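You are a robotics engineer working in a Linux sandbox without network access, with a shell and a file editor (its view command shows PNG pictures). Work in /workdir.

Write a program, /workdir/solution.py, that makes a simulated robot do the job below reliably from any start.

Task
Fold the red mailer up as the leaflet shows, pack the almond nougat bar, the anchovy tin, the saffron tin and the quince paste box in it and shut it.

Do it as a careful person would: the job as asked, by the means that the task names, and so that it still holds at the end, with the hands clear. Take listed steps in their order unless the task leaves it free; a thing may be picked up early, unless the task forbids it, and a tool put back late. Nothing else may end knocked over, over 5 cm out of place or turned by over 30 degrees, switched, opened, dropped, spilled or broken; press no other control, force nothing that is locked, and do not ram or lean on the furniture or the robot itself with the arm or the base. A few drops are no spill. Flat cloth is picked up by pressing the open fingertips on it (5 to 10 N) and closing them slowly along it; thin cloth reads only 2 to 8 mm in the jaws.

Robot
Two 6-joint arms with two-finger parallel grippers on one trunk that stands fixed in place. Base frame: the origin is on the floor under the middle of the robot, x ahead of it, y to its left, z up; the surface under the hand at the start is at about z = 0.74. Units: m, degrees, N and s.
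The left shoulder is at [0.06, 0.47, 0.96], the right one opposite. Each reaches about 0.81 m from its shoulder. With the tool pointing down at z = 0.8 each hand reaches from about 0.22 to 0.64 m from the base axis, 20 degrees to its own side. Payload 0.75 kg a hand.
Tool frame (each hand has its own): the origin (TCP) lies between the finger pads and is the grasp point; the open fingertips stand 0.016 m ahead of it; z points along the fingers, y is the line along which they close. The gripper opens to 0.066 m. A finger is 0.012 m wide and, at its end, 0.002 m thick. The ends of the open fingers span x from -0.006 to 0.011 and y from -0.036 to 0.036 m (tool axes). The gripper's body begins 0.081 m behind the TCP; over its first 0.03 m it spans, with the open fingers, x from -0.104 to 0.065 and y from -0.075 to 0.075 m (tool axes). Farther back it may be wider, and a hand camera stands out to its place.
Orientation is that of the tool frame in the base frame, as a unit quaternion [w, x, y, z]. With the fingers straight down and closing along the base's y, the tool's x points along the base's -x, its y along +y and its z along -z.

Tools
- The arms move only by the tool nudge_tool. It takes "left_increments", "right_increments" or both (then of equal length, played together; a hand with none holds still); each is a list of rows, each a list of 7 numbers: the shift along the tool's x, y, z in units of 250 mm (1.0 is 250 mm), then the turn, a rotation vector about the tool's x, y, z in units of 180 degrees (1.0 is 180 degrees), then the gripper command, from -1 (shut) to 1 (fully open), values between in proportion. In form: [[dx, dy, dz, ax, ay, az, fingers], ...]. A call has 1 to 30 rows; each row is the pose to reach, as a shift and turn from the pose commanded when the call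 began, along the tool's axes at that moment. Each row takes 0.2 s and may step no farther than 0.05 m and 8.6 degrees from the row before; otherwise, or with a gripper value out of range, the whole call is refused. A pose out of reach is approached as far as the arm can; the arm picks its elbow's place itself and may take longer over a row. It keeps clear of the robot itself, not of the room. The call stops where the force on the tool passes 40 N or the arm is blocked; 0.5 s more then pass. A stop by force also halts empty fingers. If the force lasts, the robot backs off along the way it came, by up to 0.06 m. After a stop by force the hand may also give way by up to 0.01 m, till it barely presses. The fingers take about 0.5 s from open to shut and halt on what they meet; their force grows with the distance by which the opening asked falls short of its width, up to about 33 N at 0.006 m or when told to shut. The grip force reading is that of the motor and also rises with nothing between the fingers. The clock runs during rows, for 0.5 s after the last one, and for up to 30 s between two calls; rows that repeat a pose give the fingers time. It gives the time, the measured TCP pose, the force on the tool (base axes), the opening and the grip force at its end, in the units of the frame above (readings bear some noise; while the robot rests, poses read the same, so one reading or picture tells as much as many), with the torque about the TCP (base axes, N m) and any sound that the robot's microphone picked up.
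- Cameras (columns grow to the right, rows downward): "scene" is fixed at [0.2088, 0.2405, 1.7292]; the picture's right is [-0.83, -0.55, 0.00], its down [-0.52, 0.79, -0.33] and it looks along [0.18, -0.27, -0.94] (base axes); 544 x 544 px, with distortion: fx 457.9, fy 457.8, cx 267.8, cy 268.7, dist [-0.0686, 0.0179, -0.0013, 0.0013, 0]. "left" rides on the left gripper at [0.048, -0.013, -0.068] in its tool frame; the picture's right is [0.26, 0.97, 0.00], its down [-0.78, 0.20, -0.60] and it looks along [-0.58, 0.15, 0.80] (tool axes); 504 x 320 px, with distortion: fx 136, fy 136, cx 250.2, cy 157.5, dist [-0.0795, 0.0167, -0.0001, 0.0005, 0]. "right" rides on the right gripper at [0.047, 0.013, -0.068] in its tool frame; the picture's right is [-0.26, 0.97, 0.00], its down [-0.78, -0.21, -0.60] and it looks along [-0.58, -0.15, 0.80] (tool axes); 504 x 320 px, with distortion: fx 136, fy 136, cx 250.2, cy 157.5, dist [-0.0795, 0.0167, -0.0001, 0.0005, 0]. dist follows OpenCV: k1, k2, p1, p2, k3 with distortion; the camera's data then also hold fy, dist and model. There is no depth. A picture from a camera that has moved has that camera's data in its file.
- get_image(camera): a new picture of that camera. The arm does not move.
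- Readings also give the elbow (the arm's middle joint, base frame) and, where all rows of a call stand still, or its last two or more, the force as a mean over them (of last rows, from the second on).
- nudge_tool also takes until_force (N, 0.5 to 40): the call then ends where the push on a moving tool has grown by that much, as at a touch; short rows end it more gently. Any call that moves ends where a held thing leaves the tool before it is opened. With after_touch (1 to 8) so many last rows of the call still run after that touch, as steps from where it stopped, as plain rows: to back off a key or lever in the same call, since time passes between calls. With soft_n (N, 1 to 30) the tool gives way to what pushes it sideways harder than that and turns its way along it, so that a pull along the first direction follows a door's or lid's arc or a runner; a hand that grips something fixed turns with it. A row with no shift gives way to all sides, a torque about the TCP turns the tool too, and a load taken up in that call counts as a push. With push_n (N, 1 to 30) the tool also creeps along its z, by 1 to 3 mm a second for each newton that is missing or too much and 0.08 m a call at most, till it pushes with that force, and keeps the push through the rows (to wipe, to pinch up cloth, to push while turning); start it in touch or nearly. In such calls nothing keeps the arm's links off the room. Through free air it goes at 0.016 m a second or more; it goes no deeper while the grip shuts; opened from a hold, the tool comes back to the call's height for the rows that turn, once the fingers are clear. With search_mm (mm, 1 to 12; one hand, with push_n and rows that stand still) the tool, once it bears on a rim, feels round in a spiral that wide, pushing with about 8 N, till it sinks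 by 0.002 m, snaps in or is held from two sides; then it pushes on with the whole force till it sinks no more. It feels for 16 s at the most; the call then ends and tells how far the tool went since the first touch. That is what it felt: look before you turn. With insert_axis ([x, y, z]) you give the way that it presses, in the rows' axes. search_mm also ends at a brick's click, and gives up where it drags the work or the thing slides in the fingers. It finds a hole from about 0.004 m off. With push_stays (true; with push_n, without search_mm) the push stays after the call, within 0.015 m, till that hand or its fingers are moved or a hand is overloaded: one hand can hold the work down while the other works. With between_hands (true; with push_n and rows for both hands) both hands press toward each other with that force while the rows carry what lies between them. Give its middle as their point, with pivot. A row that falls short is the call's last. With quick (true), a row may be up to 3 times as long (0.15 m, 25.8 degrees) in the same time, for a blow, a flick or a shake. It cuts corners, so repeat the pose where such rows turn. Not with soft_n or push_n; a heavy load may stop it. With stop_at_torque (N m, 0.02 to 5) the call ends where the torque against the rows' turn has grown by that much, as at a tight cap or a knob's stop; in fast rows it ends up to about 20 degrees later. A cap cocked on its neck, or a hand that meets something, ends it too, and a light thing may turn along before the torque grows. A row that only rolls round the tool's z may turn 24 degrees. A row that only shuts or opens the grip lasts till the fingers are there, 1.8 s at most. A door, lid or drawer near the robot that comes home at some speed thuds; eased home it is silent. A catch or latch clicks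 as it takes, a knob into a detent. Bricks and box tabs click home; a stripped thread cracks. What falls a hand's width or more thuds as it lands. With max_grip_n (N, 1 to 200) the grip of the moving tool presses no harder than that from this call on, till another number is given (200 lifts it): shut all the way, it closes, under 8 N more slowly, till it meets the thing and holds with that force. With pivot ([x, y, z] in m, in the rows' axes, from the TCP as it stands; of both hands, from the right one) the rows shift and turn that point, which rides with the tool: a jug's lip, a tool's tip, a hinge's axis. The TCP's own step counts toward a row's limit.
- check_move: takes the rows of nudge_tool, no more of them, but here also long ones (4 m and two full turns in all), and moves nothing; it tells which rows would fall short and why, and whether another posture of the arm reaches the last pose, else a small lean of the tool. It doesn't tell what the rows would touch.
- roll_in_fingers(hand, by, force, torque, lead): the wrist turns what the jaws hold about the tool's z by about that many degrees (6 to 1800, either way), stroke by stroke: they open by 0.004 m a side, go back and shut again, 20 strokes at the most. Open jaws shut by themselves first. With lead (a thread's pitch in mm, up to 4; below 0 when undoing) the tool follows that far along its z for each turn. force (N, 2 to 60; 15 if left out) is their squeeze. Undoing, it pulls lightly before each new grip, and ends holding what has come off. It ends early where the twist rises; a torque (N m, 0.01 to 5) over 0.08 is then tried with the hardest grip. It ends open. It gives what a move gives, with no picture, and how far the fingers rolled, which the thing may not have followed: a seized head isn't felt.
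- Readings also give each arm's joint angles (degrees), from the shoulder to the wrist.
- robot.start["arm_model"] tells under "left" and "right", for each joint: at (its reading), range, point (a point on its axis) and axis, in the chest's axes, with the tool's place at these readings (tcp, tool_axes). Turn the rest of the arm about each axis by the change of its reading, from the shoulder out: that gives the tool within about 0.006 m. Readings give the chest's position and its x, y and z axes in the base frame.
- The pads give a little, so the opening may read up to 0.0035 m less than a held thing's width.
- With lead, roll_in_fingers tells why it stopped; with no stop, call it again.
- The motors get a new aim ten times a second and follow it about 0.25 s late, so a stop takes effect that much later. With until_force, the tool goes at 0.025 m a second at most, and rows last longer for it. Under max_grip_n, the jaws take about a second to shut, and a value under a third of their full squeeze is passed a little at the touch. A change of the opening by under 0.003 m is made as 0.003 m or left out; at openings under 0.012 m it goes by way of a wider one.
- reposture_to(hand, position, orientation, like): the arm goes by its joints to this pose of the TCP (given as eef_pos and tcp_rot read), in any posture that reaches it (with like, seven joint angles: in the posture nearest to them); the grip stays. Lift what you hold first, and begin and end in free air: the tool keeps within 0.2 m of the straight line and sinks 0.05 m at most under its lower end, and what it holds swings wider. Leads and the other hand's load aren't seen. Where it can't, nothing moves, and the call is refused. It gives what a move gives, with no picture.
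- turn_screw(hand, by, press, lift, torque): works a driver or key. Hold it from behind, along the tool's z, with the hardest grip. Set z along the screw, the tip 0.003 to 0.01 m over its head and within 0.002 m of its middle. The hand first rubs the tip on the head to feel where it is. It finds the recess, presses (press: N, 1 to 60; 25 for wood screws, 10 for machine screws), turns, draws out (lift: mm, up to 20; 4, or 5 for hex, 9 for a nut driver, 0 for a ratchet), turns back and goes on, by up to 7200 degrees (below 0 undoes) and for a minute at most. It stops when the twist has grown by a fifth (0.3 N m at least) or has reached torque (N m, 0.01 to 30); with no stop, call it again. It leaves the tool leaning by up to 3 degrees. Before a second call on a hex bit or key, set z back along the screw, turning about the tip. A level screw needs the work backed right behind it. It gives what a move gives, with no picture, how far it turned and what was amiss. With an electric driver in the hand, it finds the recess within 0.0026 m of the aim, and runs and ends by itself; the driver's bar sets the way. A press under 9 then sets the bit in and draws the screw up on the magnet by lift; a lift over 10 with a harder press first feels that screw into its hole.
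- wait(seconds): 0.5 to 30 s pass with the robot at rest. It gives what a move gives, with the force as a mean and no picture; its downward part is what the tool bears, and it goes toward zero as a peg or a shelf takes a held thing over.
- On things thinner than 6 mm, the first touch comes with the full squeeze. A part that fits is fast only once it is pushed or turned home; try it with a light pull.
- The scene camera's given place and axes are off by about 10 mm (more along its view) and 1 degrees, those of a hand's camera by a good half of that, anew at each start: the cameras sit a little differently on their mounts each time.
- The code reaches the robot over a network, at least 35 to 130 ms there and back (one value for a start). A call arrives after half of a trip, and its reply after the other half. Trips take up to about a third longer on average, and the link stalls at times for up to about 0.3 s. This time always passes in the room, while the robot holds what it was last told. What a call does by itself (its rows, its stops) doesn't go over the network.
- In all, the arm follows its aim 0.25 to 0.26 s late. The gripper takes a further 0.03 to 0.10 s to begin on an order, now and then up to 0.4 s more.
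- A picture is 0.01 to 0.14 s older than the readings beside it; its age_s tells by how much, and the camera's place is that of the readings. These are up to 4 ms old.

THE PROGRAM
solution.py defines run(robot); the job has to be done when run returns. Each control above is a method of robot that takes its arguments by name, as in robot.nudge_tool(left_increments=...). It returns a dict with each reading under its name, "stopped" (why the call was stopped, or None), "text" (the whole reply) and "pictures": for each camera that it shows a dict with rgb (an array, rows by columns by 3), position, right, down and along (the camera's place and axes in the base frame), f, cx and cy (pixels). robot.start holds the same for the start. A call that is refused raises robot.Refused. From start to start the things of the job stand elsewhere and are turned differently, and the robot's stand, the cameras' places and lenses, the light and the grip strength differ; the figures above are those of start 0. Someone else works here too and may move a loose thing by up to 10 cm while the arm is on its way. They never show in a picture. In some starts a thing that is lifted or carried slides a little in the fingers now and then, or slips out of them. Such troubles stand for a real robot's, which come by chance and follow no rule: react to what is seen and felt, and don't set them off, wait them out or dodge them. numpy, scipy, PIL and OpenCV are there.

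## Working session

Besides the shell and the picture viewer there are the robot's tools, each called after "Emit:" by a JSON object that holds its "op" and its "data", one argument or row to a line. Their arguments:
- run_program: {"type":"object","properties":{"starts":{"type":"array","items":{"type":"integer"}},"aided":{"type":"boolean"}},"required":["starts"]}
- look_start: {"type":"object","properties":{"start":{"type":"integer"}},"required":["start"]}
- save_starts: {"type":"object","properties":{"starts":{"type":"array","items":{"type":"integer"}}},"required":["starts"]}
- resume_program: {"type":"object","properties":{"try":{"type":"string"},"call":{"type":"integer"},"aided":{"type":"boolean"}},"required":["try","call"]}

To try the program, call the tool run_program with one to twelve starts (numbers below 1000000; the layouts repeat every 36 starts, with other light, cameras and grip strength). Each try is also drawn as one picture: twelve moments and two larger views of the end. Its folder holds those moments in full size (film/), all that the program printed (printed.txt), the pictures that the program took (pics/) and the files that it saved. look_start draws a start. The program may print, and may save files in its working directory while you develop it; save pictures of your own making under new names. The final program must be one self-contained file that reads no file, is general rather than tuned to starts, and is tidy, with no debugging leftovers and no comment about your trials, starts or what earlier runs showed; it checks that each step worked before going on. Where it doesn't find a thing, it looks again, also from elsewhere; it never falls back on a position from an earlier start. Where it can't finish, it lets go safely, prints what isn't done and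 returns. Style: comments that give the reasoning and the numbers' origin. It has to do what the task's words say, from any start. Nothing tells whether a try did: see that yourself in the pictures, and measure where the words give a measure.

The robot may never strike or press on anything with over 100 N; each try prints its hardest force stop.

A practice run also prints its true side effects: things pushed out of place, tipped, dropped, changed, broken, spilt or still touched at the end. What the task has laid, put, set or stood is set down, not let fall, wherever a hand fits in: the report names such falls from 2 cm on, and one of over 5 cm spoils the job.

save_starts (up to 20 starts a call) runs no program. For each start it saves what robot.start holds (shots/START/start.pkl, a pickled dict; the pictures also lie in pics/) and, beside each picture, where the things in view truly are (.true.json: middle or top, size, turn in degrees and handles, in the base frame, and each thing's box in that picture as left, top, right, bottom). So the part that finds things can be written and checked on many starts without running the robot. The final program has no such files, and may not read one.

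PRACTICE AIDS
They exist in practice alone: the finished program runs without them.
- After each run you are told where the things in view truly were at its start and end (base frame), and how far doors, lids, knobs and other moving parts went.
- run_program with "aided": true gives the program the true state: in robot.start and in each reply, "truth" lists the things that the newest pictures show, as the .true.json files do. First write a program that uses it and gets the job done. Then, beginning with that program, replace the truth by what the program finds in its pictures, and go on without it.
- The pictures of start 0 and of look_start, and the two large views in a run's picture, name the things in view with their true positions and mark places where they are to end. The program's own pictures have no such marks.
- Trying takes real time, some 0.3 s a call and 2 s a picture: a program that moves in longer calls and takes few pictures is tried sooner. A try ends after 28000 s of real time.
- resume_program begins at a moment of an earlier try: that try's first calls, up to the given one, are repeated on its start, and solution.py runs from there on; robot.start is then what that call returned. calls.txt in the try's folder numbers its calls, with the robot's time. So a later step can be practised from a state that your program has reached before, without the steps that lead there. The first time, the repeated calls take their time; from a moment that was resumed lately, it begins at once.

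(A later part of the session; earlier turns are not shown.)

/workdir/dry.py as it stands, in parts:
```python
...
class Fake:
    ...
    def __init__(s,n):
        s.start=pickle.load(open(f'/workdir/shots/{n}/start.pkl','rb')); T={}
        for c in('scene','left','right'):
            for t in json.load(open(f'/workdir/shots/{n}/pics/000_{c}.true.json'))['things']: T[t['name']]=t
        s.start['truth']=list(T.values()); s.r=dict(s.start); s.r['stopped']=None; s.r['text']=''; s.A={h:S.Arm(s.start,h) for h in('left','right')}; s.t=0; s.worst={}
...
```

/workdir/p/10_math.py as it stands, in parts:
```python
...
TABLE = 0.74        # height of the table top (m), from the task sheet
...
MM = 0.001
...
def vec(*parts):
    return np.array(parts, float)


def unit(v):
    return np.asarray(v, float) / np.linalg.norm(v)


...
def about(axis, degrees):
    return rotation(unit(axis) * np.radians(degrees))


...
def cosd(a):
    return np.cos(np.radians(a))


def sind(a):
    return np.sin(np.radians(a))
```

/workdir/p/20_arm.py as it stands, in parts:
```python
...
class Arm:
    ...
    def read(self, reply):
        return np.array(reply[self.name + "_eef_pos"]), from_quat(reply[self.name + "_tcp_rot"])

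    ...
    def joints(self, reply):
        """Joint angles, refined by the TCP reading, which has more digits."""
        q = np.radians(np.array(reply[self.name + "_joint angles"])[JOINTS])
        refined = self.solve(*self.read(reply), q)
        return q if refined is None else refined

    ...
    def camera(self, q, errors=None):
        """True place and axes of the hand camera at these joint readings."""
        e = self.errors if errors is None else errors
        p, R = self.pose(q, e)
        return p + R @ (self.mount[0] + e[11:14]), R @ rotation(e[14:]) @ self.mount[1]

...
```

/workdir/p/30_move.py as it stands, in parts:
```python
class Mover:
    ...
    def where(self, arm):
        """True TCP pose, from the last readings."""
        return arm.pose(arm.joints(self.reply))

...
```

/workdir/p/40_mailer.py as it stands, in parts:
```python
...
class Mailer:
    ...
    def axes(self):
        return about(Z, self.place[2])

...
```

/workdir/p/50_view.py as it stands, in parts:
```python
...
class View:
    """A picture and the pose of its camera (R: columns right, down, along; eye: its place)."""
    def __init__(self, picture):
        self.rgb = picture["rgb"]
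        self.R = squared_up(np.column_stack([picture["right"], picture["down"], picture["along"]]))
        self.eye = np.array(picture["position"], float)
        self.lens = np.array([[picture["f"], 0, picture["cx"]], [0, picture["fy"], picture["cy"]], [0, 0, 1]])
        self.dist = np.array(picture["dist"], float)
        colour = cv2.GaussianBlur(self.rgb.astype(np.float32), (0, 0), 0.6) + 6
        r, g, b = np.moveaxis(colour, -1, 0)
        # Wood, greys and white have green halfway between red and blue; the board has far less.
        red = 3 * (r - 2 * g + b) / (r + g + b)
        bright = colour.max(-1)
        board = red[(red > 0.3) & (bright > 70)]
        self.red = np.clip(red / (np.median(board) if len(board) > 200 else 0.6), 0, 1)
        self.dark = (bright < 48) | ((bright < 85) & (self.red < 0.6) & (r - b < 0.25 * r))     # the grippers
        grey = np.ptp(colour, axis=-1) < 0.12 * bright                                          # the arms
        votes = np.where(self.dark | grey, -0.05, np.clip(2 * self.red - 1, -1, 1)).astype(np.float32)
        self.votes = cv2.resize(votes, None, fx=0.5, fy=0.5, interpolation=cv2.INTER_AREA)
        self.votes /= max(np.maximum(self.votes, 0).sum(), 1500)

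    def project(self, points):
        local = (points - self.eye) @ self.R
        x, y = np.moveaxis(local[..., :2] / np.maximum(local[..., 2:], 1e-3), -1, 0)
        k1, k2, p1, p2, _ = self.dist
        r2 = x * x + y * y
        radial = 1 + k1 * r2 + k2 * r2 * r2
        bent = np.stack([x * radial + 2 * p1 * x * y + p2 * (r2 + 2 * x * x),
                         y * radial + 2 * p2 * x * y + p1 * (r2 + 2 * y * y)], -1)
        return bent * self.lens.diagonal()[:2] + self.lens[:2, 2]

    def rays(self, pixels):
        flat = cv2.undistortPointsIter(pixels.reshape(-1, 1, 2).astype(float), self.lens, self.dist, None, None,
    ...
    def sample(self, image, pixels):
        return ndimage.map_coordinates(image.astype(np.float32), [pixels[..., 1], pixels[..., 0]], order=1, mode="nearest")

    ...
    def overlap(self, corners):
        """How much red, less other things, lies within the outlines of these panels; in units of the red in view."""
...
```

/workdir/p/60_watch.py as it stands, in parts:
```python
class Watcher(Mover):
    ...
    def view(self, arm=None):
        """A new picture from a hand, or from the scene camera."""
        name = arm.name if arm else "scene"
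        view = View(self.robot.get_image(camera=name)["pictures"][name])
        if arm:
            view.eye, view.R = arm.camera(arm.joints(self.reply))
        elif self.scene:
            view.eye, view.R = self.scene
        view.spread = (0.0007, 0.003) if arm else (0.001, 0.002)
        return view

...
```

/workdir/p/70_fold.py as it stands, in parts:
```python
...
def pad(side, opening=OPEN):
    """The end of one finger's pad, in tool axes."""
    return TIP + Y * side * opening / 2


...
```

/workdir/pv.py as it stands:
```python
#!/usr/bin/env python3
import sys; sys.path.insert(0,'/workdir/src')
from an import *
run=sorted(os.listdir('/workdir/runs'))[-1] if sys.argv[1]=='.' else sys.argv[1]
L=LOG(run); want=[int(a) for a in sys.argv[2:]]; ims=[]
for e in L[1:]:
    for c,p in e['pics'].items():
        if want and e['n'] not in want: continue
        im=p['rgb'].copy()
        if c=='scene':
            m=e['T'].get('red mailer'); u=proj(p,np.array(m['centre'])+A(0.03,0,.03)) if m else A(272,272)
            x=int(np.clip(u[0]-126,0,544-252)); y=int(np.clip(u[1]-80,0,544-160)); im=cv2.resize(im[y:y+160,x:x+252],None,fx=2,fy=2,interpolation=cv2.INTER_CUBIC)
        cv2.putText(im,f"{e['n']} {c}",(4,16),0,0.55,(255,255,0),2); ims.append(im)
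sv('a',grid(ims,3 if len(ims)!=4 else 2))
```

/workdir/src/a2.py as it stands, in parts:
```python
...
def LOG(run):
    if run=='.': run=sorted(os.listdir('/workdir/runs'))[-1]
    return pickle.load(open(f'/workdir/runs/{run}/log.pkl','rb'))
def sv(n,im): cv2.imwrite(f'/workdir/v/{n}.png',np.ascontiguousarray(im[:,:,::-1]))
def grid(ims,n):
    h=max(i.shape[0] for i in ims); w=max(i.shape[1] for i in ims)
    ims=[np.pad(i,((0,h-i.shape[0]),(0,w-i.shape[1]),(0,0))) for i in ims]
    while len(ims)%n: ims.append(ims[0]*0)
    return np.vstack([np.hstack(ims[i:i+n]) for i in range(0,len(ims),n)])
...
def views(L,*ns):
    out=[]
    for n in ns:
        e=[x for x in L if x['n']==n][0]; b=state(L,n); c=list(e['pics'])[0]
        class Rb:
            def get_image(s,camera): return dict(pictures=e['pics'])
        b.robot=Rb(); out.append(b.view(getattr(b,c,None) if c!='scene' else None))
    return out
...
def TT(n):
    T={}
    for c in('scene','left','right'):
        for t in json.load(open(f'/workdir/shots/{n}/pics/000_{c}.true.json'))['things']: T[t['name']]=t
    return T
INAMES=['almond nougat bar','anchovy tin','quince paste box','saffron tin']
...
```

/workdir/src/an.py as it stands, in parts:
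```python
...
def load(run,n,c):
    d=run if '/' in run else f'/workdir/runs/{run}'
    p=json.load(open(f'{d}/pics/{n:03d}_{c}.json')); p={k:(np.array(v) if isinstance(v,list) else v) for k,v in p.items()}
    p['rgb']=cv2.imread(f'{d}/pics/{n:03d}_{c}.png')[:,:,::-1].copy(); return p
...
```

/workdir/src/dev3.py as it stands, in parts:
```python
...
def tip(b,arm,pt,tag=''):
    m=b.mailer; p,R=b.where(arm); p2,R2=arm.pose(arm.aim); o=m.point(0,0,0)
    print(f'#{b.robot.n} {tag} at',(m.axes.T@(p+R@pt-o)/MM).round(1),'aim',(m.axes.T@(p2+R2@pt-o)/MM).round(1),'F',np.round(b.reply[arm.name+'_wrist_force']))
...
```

Emit:
{"op": "resume_program", "data": {
  "try": "042_start0",
  "call": 337,
  "aided": true
}}

```text
start 0: the program ran to its end; ended at 914 s after 100 calls; force stops 0; side effects: none; picture: runs/043_start0/film.png
truly, at the start (base frame, m): red mailer middle [0.35, 0.148, 0.741], turned -80.0 degrees; almond nougat bar middle [0.328, -0.225, 0.752], turned 67.0 degrees; red mailer inside top [0.354, 0.149, 0.743], turned -80.0 degrees; anchovy tin middle [0.4, -0.255, 0.752], turned 67.0 degrees; saffron tin middle [0.476, -0.333, 0.752], turned 157.0 degrees; quince paste box middle [0.508, -0.255, 0.752], turned 157.0 degrees; red mailer right outer wall middle [0.372, 0.023, 0.741], turned to -0.0 degrees (shut 90.0, open 0.0); red mailer right front ear middle [0.286, 0.014, 0.741], turned to -0.0 degrees (shut 90.0, open 0.0); red mailer right wall top middle [0.378, -0.009, 0.741], turned to 0.0 degrees (shut 90.0, open 0.0); red mailer front wall middle [0.264, 0.133, 0.741], turned to 0.0 degrees (shut 90.0, open 0.0); red mailer right back ear middle [0.457, 0.044, 0.741], turned to 0.0 degrees (shut 90.0, open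 0.0); red mailer right inner wall middle [0.384, -0.04, 0.741], turned to 0.0 degrees (shut 90.0, open 0.0); red mailer back wall middle [0.437, 0.164, 0.741], turned to -0.0 degrees (shut 90.0, open 0.0); black treats tray middle [0.418, -0.263, 0.746], turned 67.0 degrees; red mailer left outer wall middle [0.328, 0.274, 0.741], turned to -0.0 degrees (shut 90.0, open 0.0); red mailer right lid wing middle [0.542, 0.072, 0.741], turned to 0.0 degrees (shut 90.0, open 0.0)
truly, at the end (base frame, m): black treats tray middle [0.418, -0.263, 0.746], turned 67.0 degrees; red mailer left wall top middle [0.343, 0.157, 0.8], turned to 80.5 degrees (shut 90.0, open 0.0); red mailer left outer wall middle [0.343, 0.16, 0.771], turned to 89.6 degrees (shut 90.0, open 0.0); red mailer left inner wall middle [0.343, 0.153, 0.772], turned to 98.7 degrees (shut 90.0, open 0.0); red mailer left lid wing middle [0.342, 0.148, 0.776], turned to 90.5 degrees (shut 90.0, open 0.0); red mailer lid middle [0.333, 0.062, 0.797], turned to 91.0 degrees (shut 90.0, open 0.0); red mailer front wall middle [0.273, 0.069, 0.77], turned to 89.1 degrees (shut 90.0, open 0.0); red mailer tuck flap middle [0.276, 0.068, 0.769], turned to 88.6 degrees (shut 90.0, open 0.0); red mailer right wall top middle [0.322, -0.033, 0.8], turned to 79.9 degrees (shut 90.0, open 0.0); red mailer back wall middle [0.39, 0.055, 0.771], turned to 91.3 degrees (shut 90.0, open 0.0); red mailer right outer wall middle [0.322, -0.036, 0.771], turned to 89.6 degrees (shut 90.0, open 0.0)
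truly, parts that move: red mailer right outer wall turns from 90 (shut) to 0 (open) degrees: -0 at the start, -0 to 90.5 on the way, 89.6 at the end; red mailer right front ear turns from 90 (shut) to 0 (open) degrees: -0 at the start, -0 to 89.5 on the way, 89.5 at the end; red mailer right wall top turns from 90 (shut) to 0 (open) degrees: 0 at the start, 0 to 79.9 on the way, 79.9 at the end; red mailer front wall turns from 90 (shut) to 0 (open) degrees: 0 at the start, 0 to 89.9 on the way, 89.1 at the end; red mailer right back ear turns from 90 (shut) to 0 (open) degrees: 0 at the start, 0 to 0 on the way, 0 at the end; red mailer right inner wall turns from 90 (shut) to 0 (open) degrees: 0 at the start, 0 to 99.4 on the way, 99.3 at the end; red mailer back wall turns from 90 (shut) to 0 (open) degrees: -0 at the start, -0 to 91.3 on the way, 91.3 at the end; red mailer left outer wall turns from 90 (shut) to 0 (open) degrees: -0 at the start, -0 to 89.6 on the way, 89.6 at the end
ck 91/90, lid -11/-51, tuck 110/83, LW 90/95, LR 80/80, LI 99/97, RW 88/89, RO 90/89, RR 80/82, RI 99/100
#407  at [ 56.2  10.9 172.6] aim [ 54.8   9.8 167.3] F [10. -8.  1.]
#410 peek: box [0.343, 0.06, 0.741] yaw -6 tilt 0 est [ 0.349  0.059 -6.319] front 90/91, back 91/90, lid 16/-51, tuck 107/83, LW 90/95, LR 80/80, LI 99/97, RW 88/89, RO 90/89, RR 80/82, RI 99/100
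#410  at [  5.6  10.5 159. ] aim [  6.9  11.8 153.9] F [ 10. -11.   2.]
#416 peek: box [0.344, 0.06, 0.741] yaw -6 tilt 0 est [ 0.349  0.059 -6.319] front 90/91, back 91/90, lid 44/-51, tuck 114/83, LFE 90/86, LW 90/95, LO 90/88, LR 80/80, LI 99/97, RW 88/89, RR 80/82, RI 99/100
#416  at [-32.8  10.4 117.5] aim [-29.1  13.9 114.2] F [-5.  5.  7.]
#419 peek: box [0.346, 0.061, 0.741] yaw -6 tilt 0 est [ 0.349  0.059 -6.319] front 90/91, back 91/90, lid 64/-51, tuck 116/83, LFE 90/86, LW 90/95, LO 90/88, LR 80/80, LI 99/97, RW 88/89, RR 80/82, RI 99/100
#419  at [-44.3  11.7  81.4] aim [-41.2  15.7  77.2] F [ 4. -8.  0.]
#422 peek: box [0.348, 0.061, 0.741] yaw -6 tilt 0 est [ 0.349  0.059 -6.319] front 90/91, back 91/90, lid 74/-51, tuck 114/83, LFE 90/86, LW 90/95, LO 90/88, LR 80/80, LI 99/97, RW 88/89, RR 80/82, RI 99/100
#422  at [-45.   12.3  63.2] aim [-43.6  16.6  58.7] F [-0. -4.  3.]
#425 peek: box [0.332, 0.062, 0.741] yaw -6 tilt 0 est [ 0.349  0.059 -6.319] front 87/91, back 91/90, lid 74/-51, tuck 100/83, LFE 90/86, LW 90/95, LO 90/88, LR 80/80, LI 99/97, RW 88/89, RR 80/82, RI 99/100
#425  at [-5.5 12.9 76.9] aim [-12.5  13.9  70.6] F [-2.  6.  5.]
#428 peek: box [0.332, 0.062, 0.741] yaw -6 tilt 0 est [ 0.349  0.059 -6.319] front 89/91, back 91/90, lid 91/-51, tuck 89/83, LFE 90/86, LW 90/95, LO 90/88, LR 80/80, LI 99/97, RW 89/89, RR 80/82, RI 99/100
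#428  at [-7.9 13.4 60.2] aim [-15.7  14.4  51.3] F [-5.  7. 10.]
#431 peek: box [0.332, 0.062, 0.741] yaw -6 tilt 0 est [ 0.349  0.059 -6.319] front 89/91, back 91/90, lid 91/-51, tuck 89/83, LFE 90/86, LW 90/95, LO 90/88, LR 80/80, LI 99/97, RW 89/89, RR 80/82, RI 99/100
#431  at [-7.7 13.6 60.2] aim [-20.8  20.3  39.4] F [ 6. -5. 20.]
#434 peek: box [0.332, 0.062, 0.741] yaw -6 tilt 0 est [ 0.349  0.059 -6.319] front 89/91, back 91/90, lid 91/90, tuck 89/90, LW 90/95, LO 90/88, LR 80/80, LI 99/97, RW 89/89, RO 90/89, RR 80/82, RI 99/100
#437 peek: box [0.332, 0.062, 0.741] yaw -6 tilt 0 est [ 0.349  0.059 -6.319] front 89/91, back 91/90, lid 91/90, tuck 89/90, LW 90/95, LO 90/88, LR 80/80, LI 99/97, RO 90/89, RR 80/82
real 612
```

```bash
cd /workdir && cut -c1-200 runs/043_start0/printed.txt | grep -v "^#4[1-3].* peek" | head -40; python3 pv.py 043_start0 $(python3 - <<'E'
import pickle
L=pickle.load(open('/workdir/runs/043_start0/log.pkl','rb')); ns=[e['n'] for e in L if e['kind']=='get_image' and e['kw']['camera']=='right' and e['n']<400]; print(*ns[:8],433)
E
)
```

```text
anchovy tin tool z [ 0.    0.07 -1.  ]
  grip 0.0456 10.4
#346 : box [0.343, 0.06, 0.741] yaw -6 tilt 0 est [ 0.348  0.06  -6.204] front 90/92, back 91/89, lid -52/-50, tuck 81/83, LO 90/86, LR 80/79, LI 99/97, RFE 90/89, RW 88/89, RO 90/88, RR 80/82, RI 99/
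#351 peek: box [0.343, 0.06, 0.741] yaw -6 tilt 0 est [ 0.348  0.06  -6.204] front 90/92, back 91/89, lid -52/-50, LW 90/93, LO 90/86, LR 80/79, LI 99/97, RO 90/88, RR 80/82, RI 99/99
   {'centre': [0.339, 0.061, 0.751], 'yaw': 84.0, 'tilt': 0}
quince paste box tool z [ 0.    0.21 -0.98]
  grip 0.0444 9.5
#360 : box [0.343, 0.06, 0.741] yaw -6 tilt 0 est [ 0.349  0.06  -6.127] front 90/92, back 91/89, lid -52/-50, tuck 81/82, LW 90/93, LO 90/88, LR 80/80, LI 99/97, RFE 90/89, RW 88/89, RO 90/88, RR 80/
#365 peek: box [0.343, 0.06, 0.741] yaw -6 tilt 0 est [ 0.349  0.06  -6.127] front 90/92, back 91/89, lid -52/-50, tuck 81/82, LW 90/93, LO 90/88, LR 80/80, LI 99/97, RR 80/82, RI 99/99
   {'centre': [0.344, 0.097, 0.768], 'yaw': -96.0, 'tilt': 0}
saffron tin tool z [ 0.  0. -1.]
  grip 0.0354 9.4
#374 : box [0.343, 0.06, 0.741] yaw -6 tilt 0 est [ 0.35   0.06  -6.207] front 90/90, back 91/90, lid -52/-51, tuck 81/83, LW 90/93, LO 90/91, LR 80/80, LI 99/97, RFE 90/89, RW 88/90, RO 90/91, RR 80/
#379 peek: box [0.343, 0.06, 0.741] yaw -6 tilt 0 est [ 0.35   0.06  -6.207] front 90/90, back 91/90, lid -52/-51, LR 80/80, LI 99/97, RFE 90/89, RW 88/90, RO 90/91, RR 80/82, RI 99/99
   {'centre': [0.34, 0.029, 0.768], 'yaw': -95.0, 'tilt': 0}
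almond nougat bar tool z [ 0.    0.07 -1.  ]
  grip 0.0447 9.4
#388 : box [0.343, 0.06, 0.741] yaw -6 tilt 0 est [ 0.35   0.06  -6.365] front 90/91, back 91/91, lid -52/-52, tuck 81/84, LW 90/93, LO 90/91, LR 80/80, LI 99/97, RFE 90/89, RW 88/90, RO 90/91, RR 80/
#393 peek: box [0.343, 0.06, 0.741] yaw -6 tilt 0 est [ 0.35   0.06  -6.365] front 90/91, back 90/91, lid -52/-52, LW 90/93, LO 90/91, LR 80/80, LI 99/97, RW 88/90, RR 80/82, RI 99/99
   {'centre': [0.344, 0.062, 0.785], 'yaw': 84.0, 'tilt': 1}
#397 : box [0.343, 0.06, 0.741] yaw -6 tilt 0 est [ 0.349  0.059 -6.319] front 90/91, back 90/90, lid -52/-51, tuck 81/83, LW 90/95, LO 90/88, LR 80/80, LI 99/97, RFE 90/88, RW 88/89, RO 90/89, RR 80/
#404 peek: box [0.343, 0.06, 0.741] yaw -6 tilt 0 est [ 0.349  0.059 -6.319] front 90/91, back 90/90, lid -52/-51, tuck 81/83, LW 90/95, LR 80/80, LI 99/97, RW 88/89, RO 90/89, RR 80/82, RI 99/100
#407 peek: box [0.343, 0.06, 0.741] yaw -6 tilt 0 est [ 0.349  0.059 -6.319] front 90/91, back 91/90, lid -11/-51, tuck 110/83, LW 90/95, LR 80/80, LI 99/97, RW 88/89, RO 90/89, RR 80/82, RI 99/100
#407  at [ 56.2  10.9 172.6] aim [ 54.8   9.8 167.3] F [10. -8.  1.]
#410  at [  5.6  10.5 159. ] aim [  6.9  11.8 153.9] F [ 10. -11.   2.]
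#416  at [-32.8  10.4 117.5] aim [-29.1  13.9 114.2] F [-5.  5.  7.]
#419  at [-44.3  11.7  81.4] aim [-41.2  15.7  77.2] F [ 4. -8.  0.]
#422  at [-45.   12.3  63.2] aim [-43.6  16.6  58.7] F [-0. -4.  3.]
#425  at [-5.5 12.9 76.9] aim [-12.5  13.9  70.6] F [-2.  6.  5.]
#428  at [-7.9 13.4 60.2] aim [-15.7  14.4  51.3] F [-5.  7. 10.]
#431  at [-7.7 13.6 60.2] aim [-20.8  20.3  39.4] F [ 6. -5. 20.]
real 612
```

View /workdir/v/a.png

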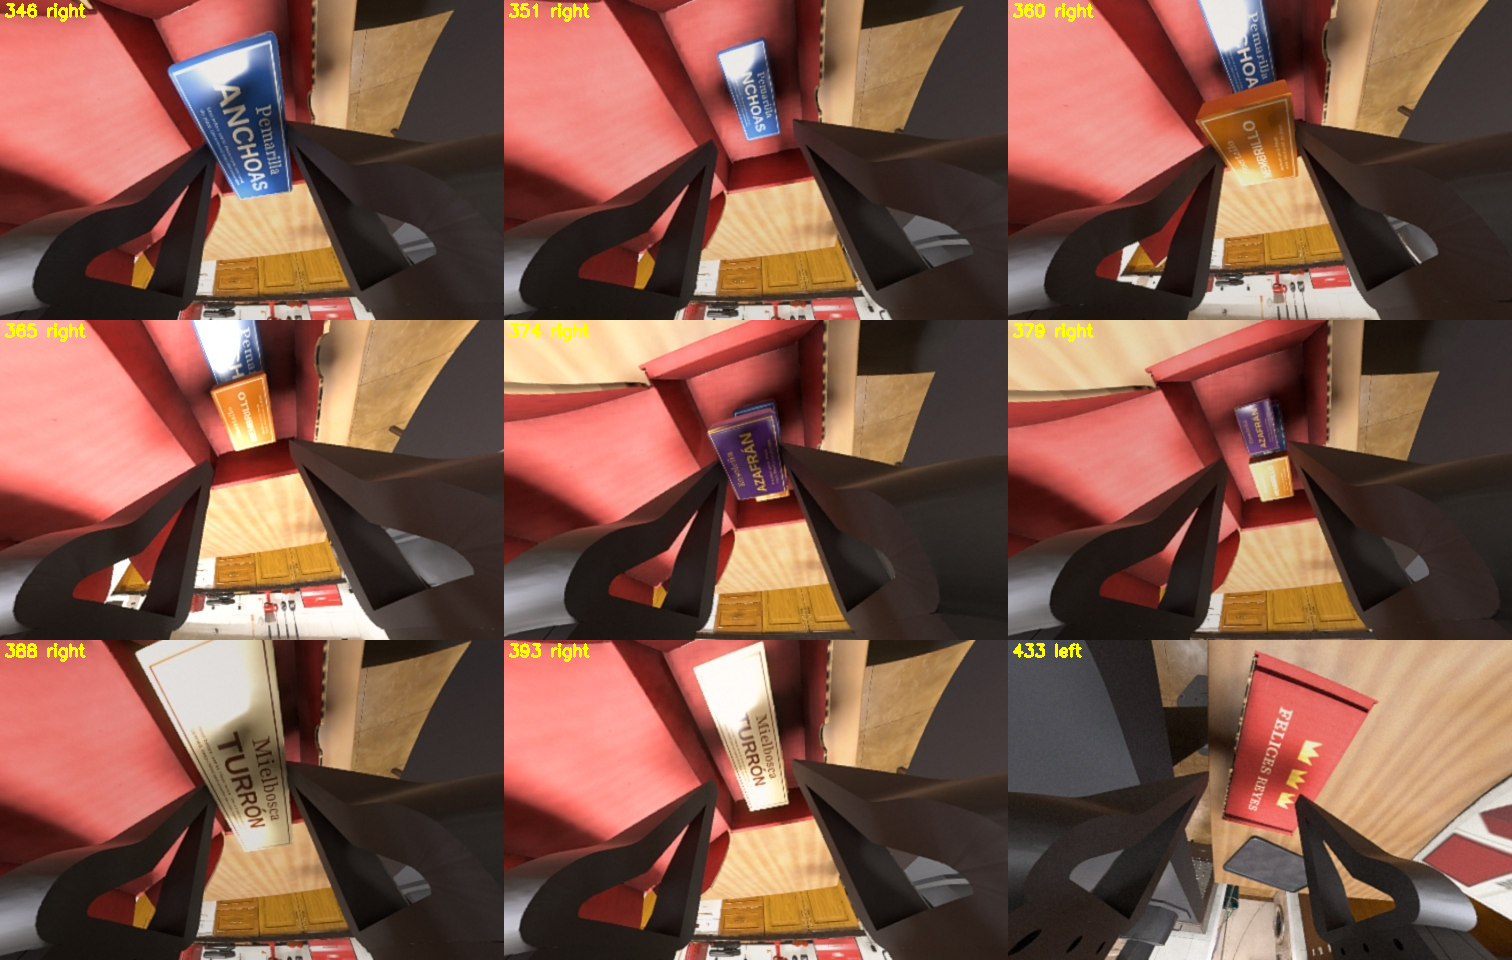

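```bash
cd /workdir
cp p/70_fold.py src/70_fold_043.py; cp p/80_pack.py src/80_pack_043.py
cat > /tmp/a.py <<'E'
exec(open('/workdir/src/a2.py').read())
ims=[]
for n in range(36):
    s=pickle.load(open(f'/workdir/shots/{n}/start.pkl','rb')); T=TT(n); c=T['black treats tray']['centre']
    v=View(s['pictures']['scene']); g=np.arange(-.21,.21,.002)
    P=np.stack([*np.meshgrid(c[0]-g,c[1]-g,indexing='ij'),np.full((len(g),len(g)),.76)],-1)
    u=v.project(P).astype(np.float32); im=cv2.remap(v.rgb,u[...,0],u[...,1],cv2.INTER_CUBIC); cv2.putText(im,str(n),(2,14),0,.5,(255,255,0),2); ims.append(im)
sv('a',grid(ims,8))
E
python3 /tmp/a.py
```

```text
Traceback (most recent call last):
  File "/tmp/a.py", line 4, in <module>
    s=pickle.load(open(f'/workdir/shots/{n}/start.pkl','rb')); T=TT(n); c=T['black treats tray']['centre']
                                                                          ~^^^^^^^^^^^^^^^^^^^^^
KeyError: 'black treats tray'
```

View /workdir/v/a.png

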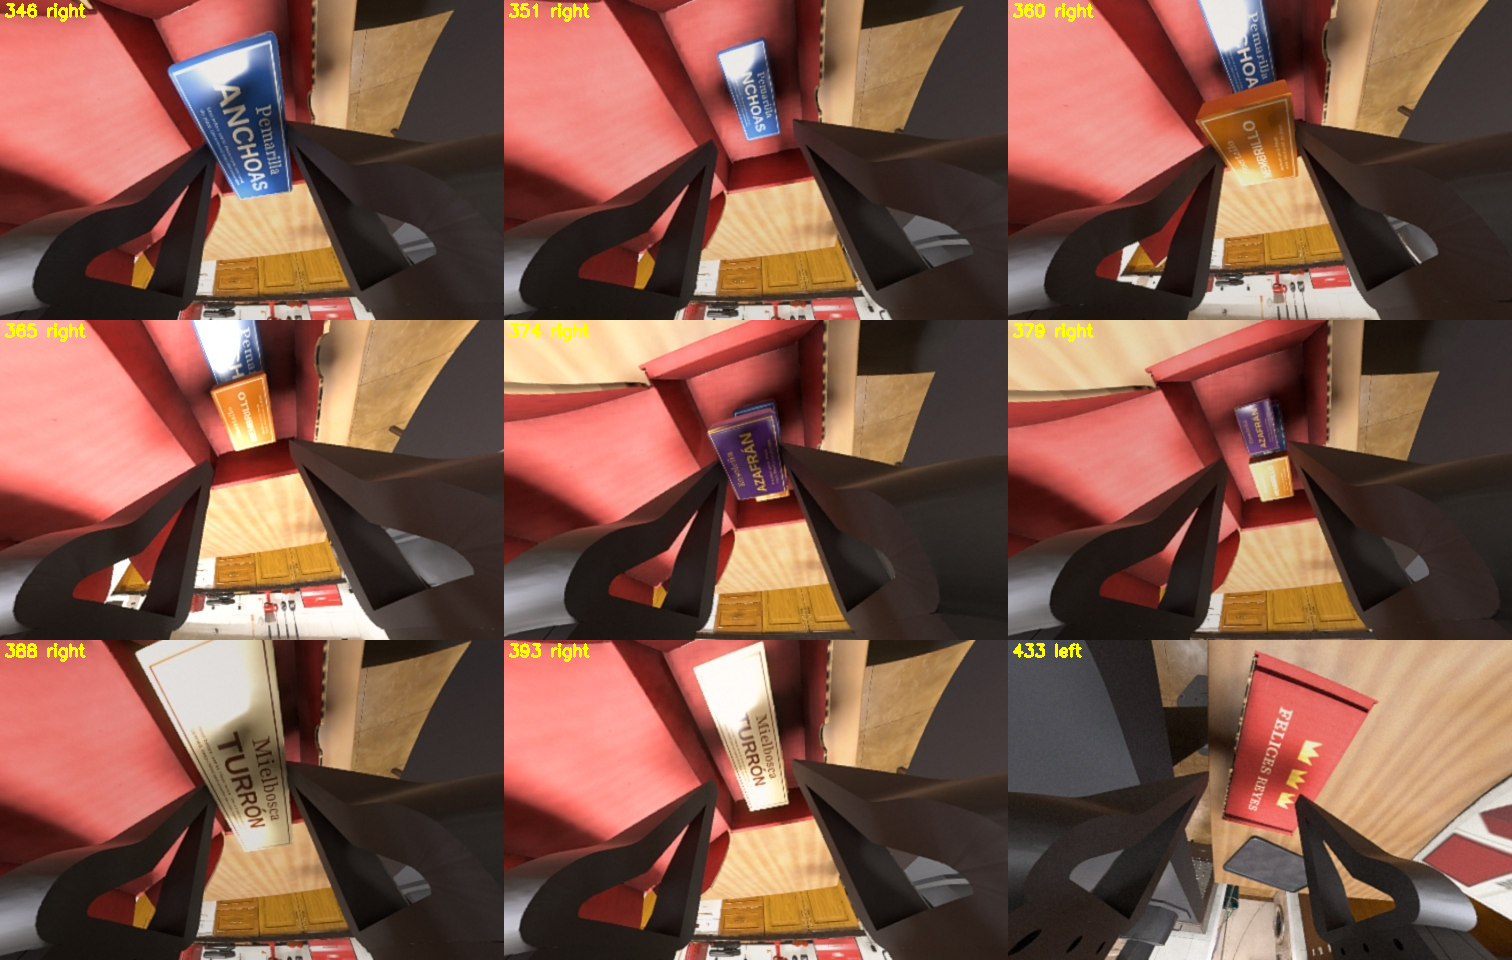

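```bash
cd /workdir && cat > /tmp/a.py <<'E'
exec(open('/workdir/src/a2.py').read())
ims=[]
for n in range(36):
    s=pickle.load(open(f'/workdir/shots/{n}/start.pkl','rb')); T=TT(n)
    k=[x for x in T if 'tray' in x]
    if not k or k[0]!='black treats tray': print(n,k,[x for x in INAMES if x in T])
    c=T[k[0]]['centre'] if k else (.42,-.22)
    v=View(s['pictures']['scene']); g=np.arange(-.19,.19,.002)
    P=np.stack([*np.meshgrid(c[0]-g,c[1]-g,indexing='ij'),np.full((len(g),len(g)),.76)],-1)
    u=v.project(P).astype(np.float32); im=cv2.remap(v.rgb,u[...,0],u[...,1],cv2.INTER_CUBIC); cv2.putText(im,str(n),(2,14),0,.5,(255,255,0),2); ims.append(im)
sv('a',grid(ims,8))
E
python3 /tmp/a.py
```

```text
15 [] ['almond nougat bar', 'anchovy tin', 'quince paste box', 'saffron tin']
18 [] ['almond nougat bar', 'anchovy tin', 'quince paste box', 'saffron tin']
22 [] ['almond nougat bar', 'anchovy tin', 'quince paste box', 'saffron tin']
```

View /workdir/v/a.png

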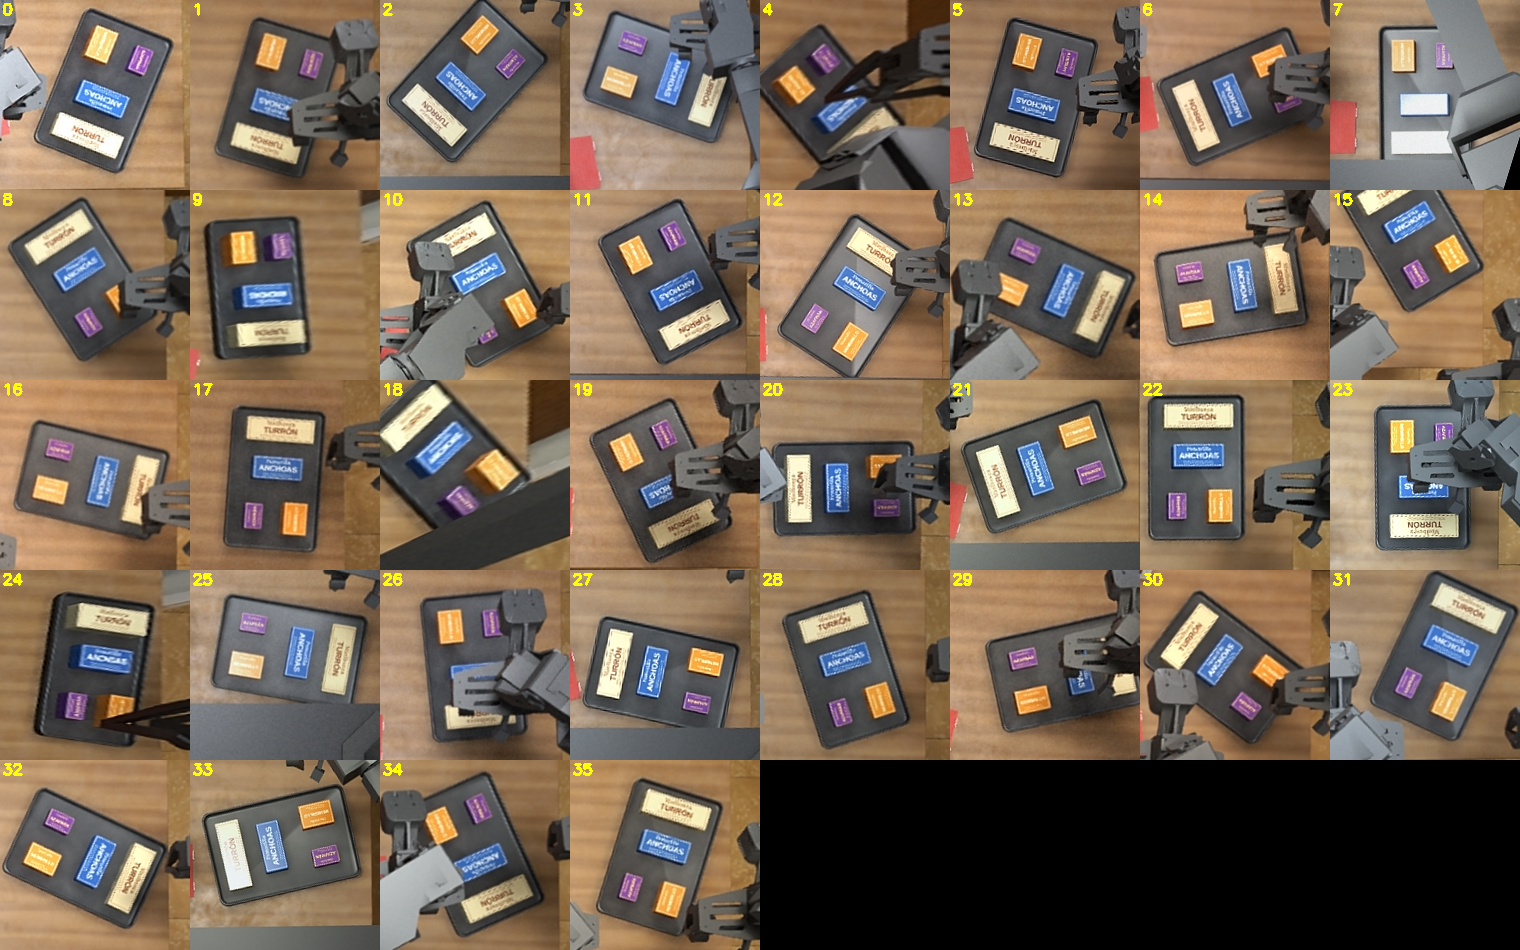

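```bash
cd /workdir && cat > p/55_items.py <<'E'


# ---------------------------------------------------------------- seeing the items

# Length, width and height (mm), measured on the things. Longest first: that is the order of the search.
SIZES = {"tray": (290, 190, 13), "almond nougat bar": (135, 46, 17), "anchovy tin": (100, 46, 17),
         "quince paste box": (64, 46, 17), "saffron tin": (52, 36, 16)}
TRAY_FLOOR = TABLE + 0.004


class Thing:
    """A flat box: the middle of its underside, and the way its length points (degrees)."""

    def __init__(self, name, foot, yaw, score=0.0):
        self.name, self.foot, self.yaw, self.score = name, np.array(foot, float), yaw, score
        self.size = vec(*SIZES[name]) * MM

    def distance(self, points):
        """How far points lie outside its outline, seen from above; below 0 inside."""
        out = np.abs((points - self.foot) @ about(Z, self.yaw))[..., :2] - self.size[:2] / 2
        return np.linalg.norm(np.maximum(out, 0), axis=-1) + np.minimum(out.max(-1), 0)

    def outline(self):
        """Points along its four sides, short of the rounded corners, and the sides' outward directions."""
        points, normals = [], []
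        for turn in range(4):
            axes, (ahead, along) = about(Z, self.yaw + 90 * turn), np.roll(self.size[:2], turn) / 2
            points.append(self.foot + axes[:, 0] * ahead + np.outer(np.linspace(-0.8, 0.8, 12) * along, axes[:, 1]))
            normals.append(axes[:, 0])
        return np.array(points), np.array(normals)


def likeness(name, rgb):
    """Where a picture has this thing's colour. Glare turns any of them white."""
    hue, strength, bright = np.moveaxis(cv2.cvtColor(rgb.astype(np.float32) / 255, cv2.COLOR_RGB2HSV), -1, 0)
    if name == "tray":
        return ((strength < 0.3) & (bright < 0.8) | (bright < 0.2)).astype(np.float32)
    hues, strengths, least = {"almond nougat bar": ((22, 75), (0.05, 0.5), 0.4), "anchovy tin": ((190, 240), (0.22, 1), 0.2),
                              "quince paste box": ((18, 52), (0.4, 1), 0.45), "saffron tin": ((245, 325), (0.2, 1), 0.15)}[name]
    own = (hue > hues[0]) & (hue < hues[1]) & (strength >= strengths[0]) & (strength <= strengths[1]) & (bright > least)
    return np.maximum(own, 0.45 * ((strength < 0.4) & (bright > 0.8))).astype(np.float32)


def search_plane(name, views, middle, half, taken=()):
    """The likeliest place of a thing lying level within `half` (m) of `middle`.

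    The pictures are laid flat on the plane of its top. A place scores by the colour edges along
    all four sides and by the colour between them. `taken` lists things that it can't overlap."""
    size, cell = vec(*SIZES[name]) * MM, 0.004 if name == "tray" else 0.002
    count = int((half + size[0] / 2) / cell) + 6
    span = np.arange(-count, count + 1) * cell
    plane = middle + np.stack([*np.meshgrid(span, span), np.full((len(span),) * 2, size[2])], -1)
    layers = []
    for view in views:
        pixels = view.project(plane).astype(np.float32)
        flat = lambda image: cv2.remap(image, pixels[..., 0], pixels[..., 1], cv2.INTER_LINEAR)
        seen = flat(view.free) * ((plane - view.eye) @ view.R[:, 2] > 0.02)
        lab = cv2.GaussianBlur(flat(view.lab), (0, 0), 0.7)
        layers.append((seen, np.gradient(lab, axis=1), np.gradient(lab, axis=0), flat(likeness(name, view.rgb))))
    # What no picture shows counts as neither for nor against.
    merged = lambda maps: ((sum(layer[0] * part for layer, part in zip(layers, maps)) + 0.02)
                           / (sum(layer[0] for layer in layers) + 0.05)).astype(np.float32)
    colour = merged([layer[3] for layer in layers])
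    for thing in taken:
        colour[thing.distance(plane) < -0.002] = -1
    allowed = (np.abs(plane - middle)[..., :2].max(-1) <= half).astype(np.float32)
    tensors = [((gx * gx).sum(-1), (gx * gy).sum(-1), (gy * gy).sum(-1)) for _, gx, gy, _ in layers]
    length, width = np.round(size[:2] / cell / 2).astype(int)
    wide, best = int(1.42 * count), Thing(name, middle, 0)
    for yaw in range(0, 180, 4):
        c, s = cosd(yaw), sind(yaw)
        steps = [np.sqrt(np.abs(xx * c * c + 2 * xy * c * s + yy * s * s)) - np.sqrt(np.abs(xx * s * s - 2 * xy * c * s + yy * c * c))
                 for xx, xy, yy in tensors]
        back = np.array([[c, -s, count - wide * (c - s)], [s, c, count - wide * (s + c)]])
        turned = lambda image: cv2.warpAffine(image, back, (2 * wide + 1,) * 2, flags=cv2.INTER_LINEAR | cv2.WARP_INVERSE_MAP)
        ends, sides = (turned(merged([np.clip(sign * step / 7, 0, 1) for step in steps])) for sign in (1, -1))
        ends = cv2.dilate(cv2.blur(ends, (1, int(1.7 * width) | 1)), np.ones((1, 3)))
        sides = cv2.dilate(cv2.blur(sides, (int(1.7 * length) | 1, 1)), np.ones((3, 1)))
        four = np.array([np.roll(ends, length, 1), np.roll(ends, -length, 1), np.roll(sides, width, 0), np.roll(sides, -width, 0)])
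        inside = cv2.blur(turned(colour), (2 * length - 1, 2 * width - 1))
        score = (2 * four.mean(0) + four.min(0)) / 3 * np.clip(inside / 0.5, 0, 1) * turned(allowed)
        row, column = np.unravel_index(score.argmax(), score.shape)
        if score[row, column] > best.score:
            best = Thing(name, middle + about(Z, yaw) @ vec(column - wide, row - wide, 0) * cell, yaw, float(score[row, column]))
    return best


def refine(thing, view):
    """Shift and turn a thing's model till its silhouette lies on the sharpest colour edges of one picture."""
    def contrast(x):
        points, normals = Thing(thing.name, thing.foot + vec(*x[:2], 0), thing.yaw + x[2]).outline()
        total = 0.0
        for side, normal in zip(points, normals):
            # A side that faces the camera has an edge at its foot as well as at its top.
            facing = (view.eye - side[0]) @ normal > 0
            for height, weight in ((0, 0.6), (thing.size[2], 0.4)) if facing else ((thing.size[2], 1),):
                pixels = view.project(side + Z * height)
                across = unit((pixels[-1] - pixels[0])[::-1] * vec(1, -1))
                step = np.linalg.norm([view.sample(layer, pixels + across) - view.sample(layer, pixels - across)
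                                       for layer in view.lab_layers], axis=0)
                total += weight * np.mean(view.sample(view.free, pixels) * step / (step + 20))
        return total

    moves = np.diag([MM, MM, 60 * MM / thing.size[0]])
    moves[:2, :2] = about(Z, thing.yaw)[:2, :2].T * MM
    x, best = np.zeros(3), 0.0
    for spread in (5, 3, 1):
        for move in moves:
            best, x = max(((contrast(x + move * step), x + move * step) for step in np.linspace(-spread, spread, 11)), key=lambda pair: pair[0])
    return Thing(thing.name, thing.foot + vec(*x[:2], 0), thing.yaw + x[2], thing.score)
E
python3 - <<'E'
s=open('/workdir/p/50_view.py').read()
s=s.replace('''        self.votes /= max(np.maximum(self.votes, 0).sum(), 1500)
''','''        self.votes /= max(np.maximum(self.votes, 0).sum(), 1500)
        self.lab = cv2.cvtColor(colour / 261, cv2.COLOR_RGB2Lab)
        self.lab_layers = cv2.split(self.lab)
        self.free = np.pad(np.ones(np.array(red.shape) - 6, np.float32), 3)     # where the hand's own fingers aren't

    def mask_fingers(self, p, R, opening):
        """Mark the two wedges that the fingers of the camera's own hand cover."""
        for side in (1, -1):
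            corners = np.array([(10, 0, 18), (10, 4, 18), (-4, -1, 18), (14, 16, 0), (-12, -1, 0)]) * vec(1, side, 1) * MM
            *tip, outer, inner = self.project(p + (corners + Y * side * opening / 2) @ R.T)
            wedge = np.array([*tip, tip[1] + 40 * (outer - tip[1]), tip[2] + 40 * (inner - tip[2])])
            cv2.fillConvexPoly(self.free, cv2.convexHull(np.round(wedge).astype(np.int32)), 0)
''')
s=s.replace("ndimage.map_coordinates(image.astype(np.float32),","ndimage.map_coordinates(np.asarray(image, np.float32),")
open('/workdir/p/50_view.py','w').write(s)
s=open('/workdir/p/60_watch.py').read()
s=s.replace('''            view.eye, view.R = arm.camera(arm.joints(self.reply))
        elif''','''            view.eye, view.R = arm.camera(arm.joints(self.reply))
            view.mask_fingers(*self.where(arm), self.reply[name + "_grip_width"])
        elif''')
open('/workdir/p/60_watch.py','w').write(s)
E
cat > /tmp/a.py <<'E'
exec(open('/workdir/src/a2.py').read())
def draw(v,things,txt):
    im=(v.rgb*(0.6+0.4*v.free[...,None])).astype(np.uint8)
    for t in things:
        for s in t.outline()[0]: cv2.polylines(im,[(v.project(s+Z*t.size[2])*16).round().astype(np.int32)],False,(0,255,0),1,shift=4)
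    cv2.putText(im,txt,(4,16),0,.55,(255,255,0),2); return im
t0=time.time()
for n in range(0,36):
    s=pickle.load(open(f'/workdir/shots/{n}/start.pkl','rb')); T=TT(n); v=View(s['pictures']['scene']); out=[]; taken=[]
    for name in SIZES:
        t=search_plane(name,[v],vec(.42,-.2,TRAY_FLOOR-.004*(name=='tray')),.25,taken)
        if name!='tray' and t.score>.5: taken.append(t)
        g=T.get('black treats tray' if name=='tray' else name)
        out.append(f"{name[:3]} {t.score:.2f} "+(f"{np.linalg.norm(t.foot[:2]-g['centre'][:2])*1000:3.0f} {(t.yaw-g['yaw']+45)%90-45:3.0f}" if g else '  -   -'))
    print(n,' | '.join(out))
print(time.time()-t0)
E
python3 /tmp/a.py
```

```text
0 tra 0.95  23   3 | alm 0.96  24   1 | anc 0.95  25   1 | qui 0.97  23   3 | saf 0.94  23  -1
1 tra 0.68  18   1 | alm 0.86  11  -1 | anc 0.51   7   3 | qui 0.96  12   1 | saf 0.88  12   1
2 tra 0.92  37  -1 | alm 0.97  33   1 | anc 0.95  36   1 | qui 0.96  37  -1 | saf 0.92  37  -1
3 tra 0.66  38   1 | alm 0.72  16   3 | anc 0.77  38  -1 | qui 0.97  39   1 | saf 0.90  40   1
4 tra 0.52  51  -1 | alm 0.44  45  -3 | anc 0.54  41   1 | qui 0.97  38  -1 | saf 0.72  42  -1
5 tra 0.79  15  -1 | alm 0.97  15   1 | anc 0.93  17   1 | qui 0.97  17  -1 | saf 0.92  20  -1
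6 tra 0.62   8  -1 | alm 0.96  10   1 | anc 0.94  13   1 | qui 0.57   9  -5 | saf 0.32 279 -23
7 tra 0.54  70   1 | alm 0.63 177   3 | anc 0.89   2   1 | qui 0.42 173   1 | saf 0.52   4  -1
8 tra 0.77  29   0 | alm 0.95  25   2 | anc 0.89  28   2 | qui 0.30 211  12 | saf 0.93  27   0
9 tra 0.91  47   2 | alm 0.91  35   0 | anc 0.76  41   0 | qui 0.97  41   2 | saf 0.67  45   2
10 tra 0.56   5  -2 | alm 0.50  38   0 | anc 0.92  20   0 | qui 0.94  13  -2 | saf 0.21  40  -2
11 tra 0.82  12   1 | alm 0.97  17  -1 | anc 0.93  14  -1 | qui 0.97  16   1 | saf 0.91  18   1
12 tra 0.84  22   0 | alm 0.57  26  -2 | anc 0.92  21  -2 | qui 0.97  22   0 | saf 0.94  21   0
13 tra 0.71  17  -1 | alm 0.97  20   1 | anc 0.94  18   1 | qui 0.64  23  13 | saf 0.90  14   3
14 tra 0.90  10   0 | alm 0.89   7   2 | anc 0.93   8  -2 | qui 0.97   6   0 | saf 0.93   6   0
15 tra 0.95   -   - | alm 0.96  34   0 | anc 0.93  36   0 | qui 0.97  36   2 | saf 0.94  33   2
16 tra 0.67   7  -1 | alm 0.78   9  -3 | anc 0.90   9   1 | qui 0.96   7  -1 | saf 0.84   7  -1
17 tra 0.85  20   0 | alm 0.95  19  -2 | anc 0.90  18  -2 | qui 0.97  17   0 | saf 0.93  17   0
18 tra 0.57   -   - | alm 0.85  64  -2 | anc 0.72  68  -2 | qui 0.96  76   0 | saf 0.72  68  -4
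19 tra 0.68  11  -1 | alm 0.71   8   1 | anc 0.56  55  -3 | qui 0.97  10  -1 | saf 0.88  10  -1
20 tra 0.62  34   0 | alm 0.97  29  -2 | anc 0.95  30  -2 | qui 0.47  37  -4 | saf 0.66  32   0
21 tra 0.94  19   0 | alm 0.96  18   2 | anc 0.94  20   2 | qui 0.97  23   0 | saf 0.94  21   0
22 tra 0.95   -   - | alm 0.95  16   2 | anc 0.93  16   2 | qui 0.97  16   0 | saf 0.96  15   0
23 tra 0.68  11  -1 | alm 0.96   5   1 | anc 0.60   8   1 | qui 0.90   6  -1 | saf 0.62   6  -1
24 tra 0.76  15   0 | alm 0.92  20   2 | anc 0.82  18   2 | qui 0.53  21   0 | saf 0.87  17   0
25 tra 0.74  31   0 | alm 0.95  30  -2 | anc 0.90  29  -2 | qui 0.96  30   0 | saf 0.86  31   0
26 tra 0.52   4  -1 | alm 0.51  28  -3 | anc 0.28   1   1 | qui 0.97   2  -1 | saf 0.79   3  -1
27 tra 0.75  17  -2 | alm 0.97  17   0 | anc 0.95  16   0 | qui 0.96  19   2 | saf 0.93  17  -2
28 tra 0.91  13  -2 | alm 0.96  13   0 | anc 0.90  17   0 | qui 0.97  17  -2 | saf 0.92  14  -2
29 tra 0.57  33   1 | alm 0.36  34  -1 | anc 0.39  77  -7 | qui 0.96  44  -3 | saf 0.90  44   1
30 tra 0.59  24  -1 | alm 0.96  14   1 | anc 0.93  15   1 | qui 0.84  24  -5 | saf 0.93  18  -1
31 tra 0.92  44   2 | alm 0.95  51   0 | anc 0.92  49   0 | qui 0.97  48   2 | saf 0.95  45  -2
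32 tra 0.91  19  -1 | alm 0.97  19   1 | anc 0.94  18   1 | qui 0.97  16  -1 | saf 0.92  19  -1
33 tra 0.92  21   2 | alm 0.96  21   0 | anc 0.94  23   0 | qui 0.96  25   2 | saf 0.92  25   2
34 tra 0.60   2   0 | alm 0.95   4  -2 | anc 0.84   3   2 | qui 0.93   6   0 | saf 0.89   4   0
35 tra 0.88   8  -3 | alm 0.96   7  -1 | anc 0.91   9  -1 | qui 0.96   7   1 | saf 0.93   5   1
73.72439765930176
```

```bash
cd /workdir && cat >> src/a2.py <<'E'
def draw(v,things,txt):
    im=(v.rgb*(0.6+0.4*v.free[...,None])).astype(np.uint8)
    for t in things:
        for s in t.outline()[0]: cv2.polylines(im,[(v.project(s+Z*t.size[2])*16).round().astype(np.int32)],False,(0,255,0),1,shift=4)
    cv2.putText(im,txt,(4,16),0,.55,(255,255,0),2); return im
E
cat > /tmp/a.py <<'E'
exec(open('/workdir/src/a2.py').read())
L=LOG('043_start0'); ims=[]
for n,name in ((346,1),(351,1),(360,2),(365,2),(374,3),(379,3),(388,0),(393,0)):
    name=INAMES[name]; v,=views(L,n); g=[e for e in L if e['n']==n][0]['T'][name]; t0=time.time()
    t=search_plane(name,[v],vec(*g['centre'])-Z*.0085+vec(.01,.01,0),.04); r=refine(t,v)
    print(n,name,round(t.score,2),(t.foot[:2]-g['centre'][:2])*1000,(r.foot[:2]-g['centre'][:2])*1000,round((r.yaw-g['yaw']+90)%180-90,1),round(time.time()-t0,2))
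    ims.append(draw(v,[r],f'{n} {t.score:.2f}'))
L=LOG('042_start0')
n=[e['n'] for e in L if e['kind']=='get_image' and e['kw']['camera']=='right'][-1]; v,=views(L,n); th=[]
for name in SIZES:
    t=search_plane(name,[v],vec(.42,-.2,TRAY_FLOOR-.004*(name=='tray')),.25,th[1:]); th.append(t); print(name,t.score,t.foot,t.yaw)
ims.append(draw(v,th,str(n)))
sv('a',grid(ims,3))
E
python3 /tmp/a.py
```

```text
346 anchovy tin 0.81 [6.97 0.26] [7.41 0.62] -0.7 0.16
351 anchovy tin 0.96 [ 6.76 -1.73] [ 7.12 -0.15] -0.1 0.12
360 quince paste box 0.57 [ 9.51 -3.99] [10.47 -5.23] 4.9 0.12
365 quince paste box 0.97 [ 6.76 -1.73] [ 7.3  -0.37] -0.4 0.13
374 saffron tin 0.67 [ 2.36 -5.29] [ 3.93 -1.83] -1.0 0.12
379 saffron tin 0.87 [4.98 0.47] [6.6  2.51] -1.9 0.12
388 almond nougat bar 0.56 [6.97 0.26] [11.03  0.64] -0.7 0.14
393 almond nougat bar 0.95 [4.98 0.47] [6.41 0.72] -0.7 0.14
tray 0.502795934677124 [ 0.42 -0.26  0.74] 156
almond nougat bar 0.5997368097305298 [ 0.33 -0.21  0.74] 64
anchovy tin 0.610774576663971 [ 0.41 -0.23  0.74] 160
quince paste box 0.558211088180542 [ 0.49 -0.25  0.74] 156
saffron tin 0.3815673887729645 [ 0.6  -0.27  0.74] 104
```

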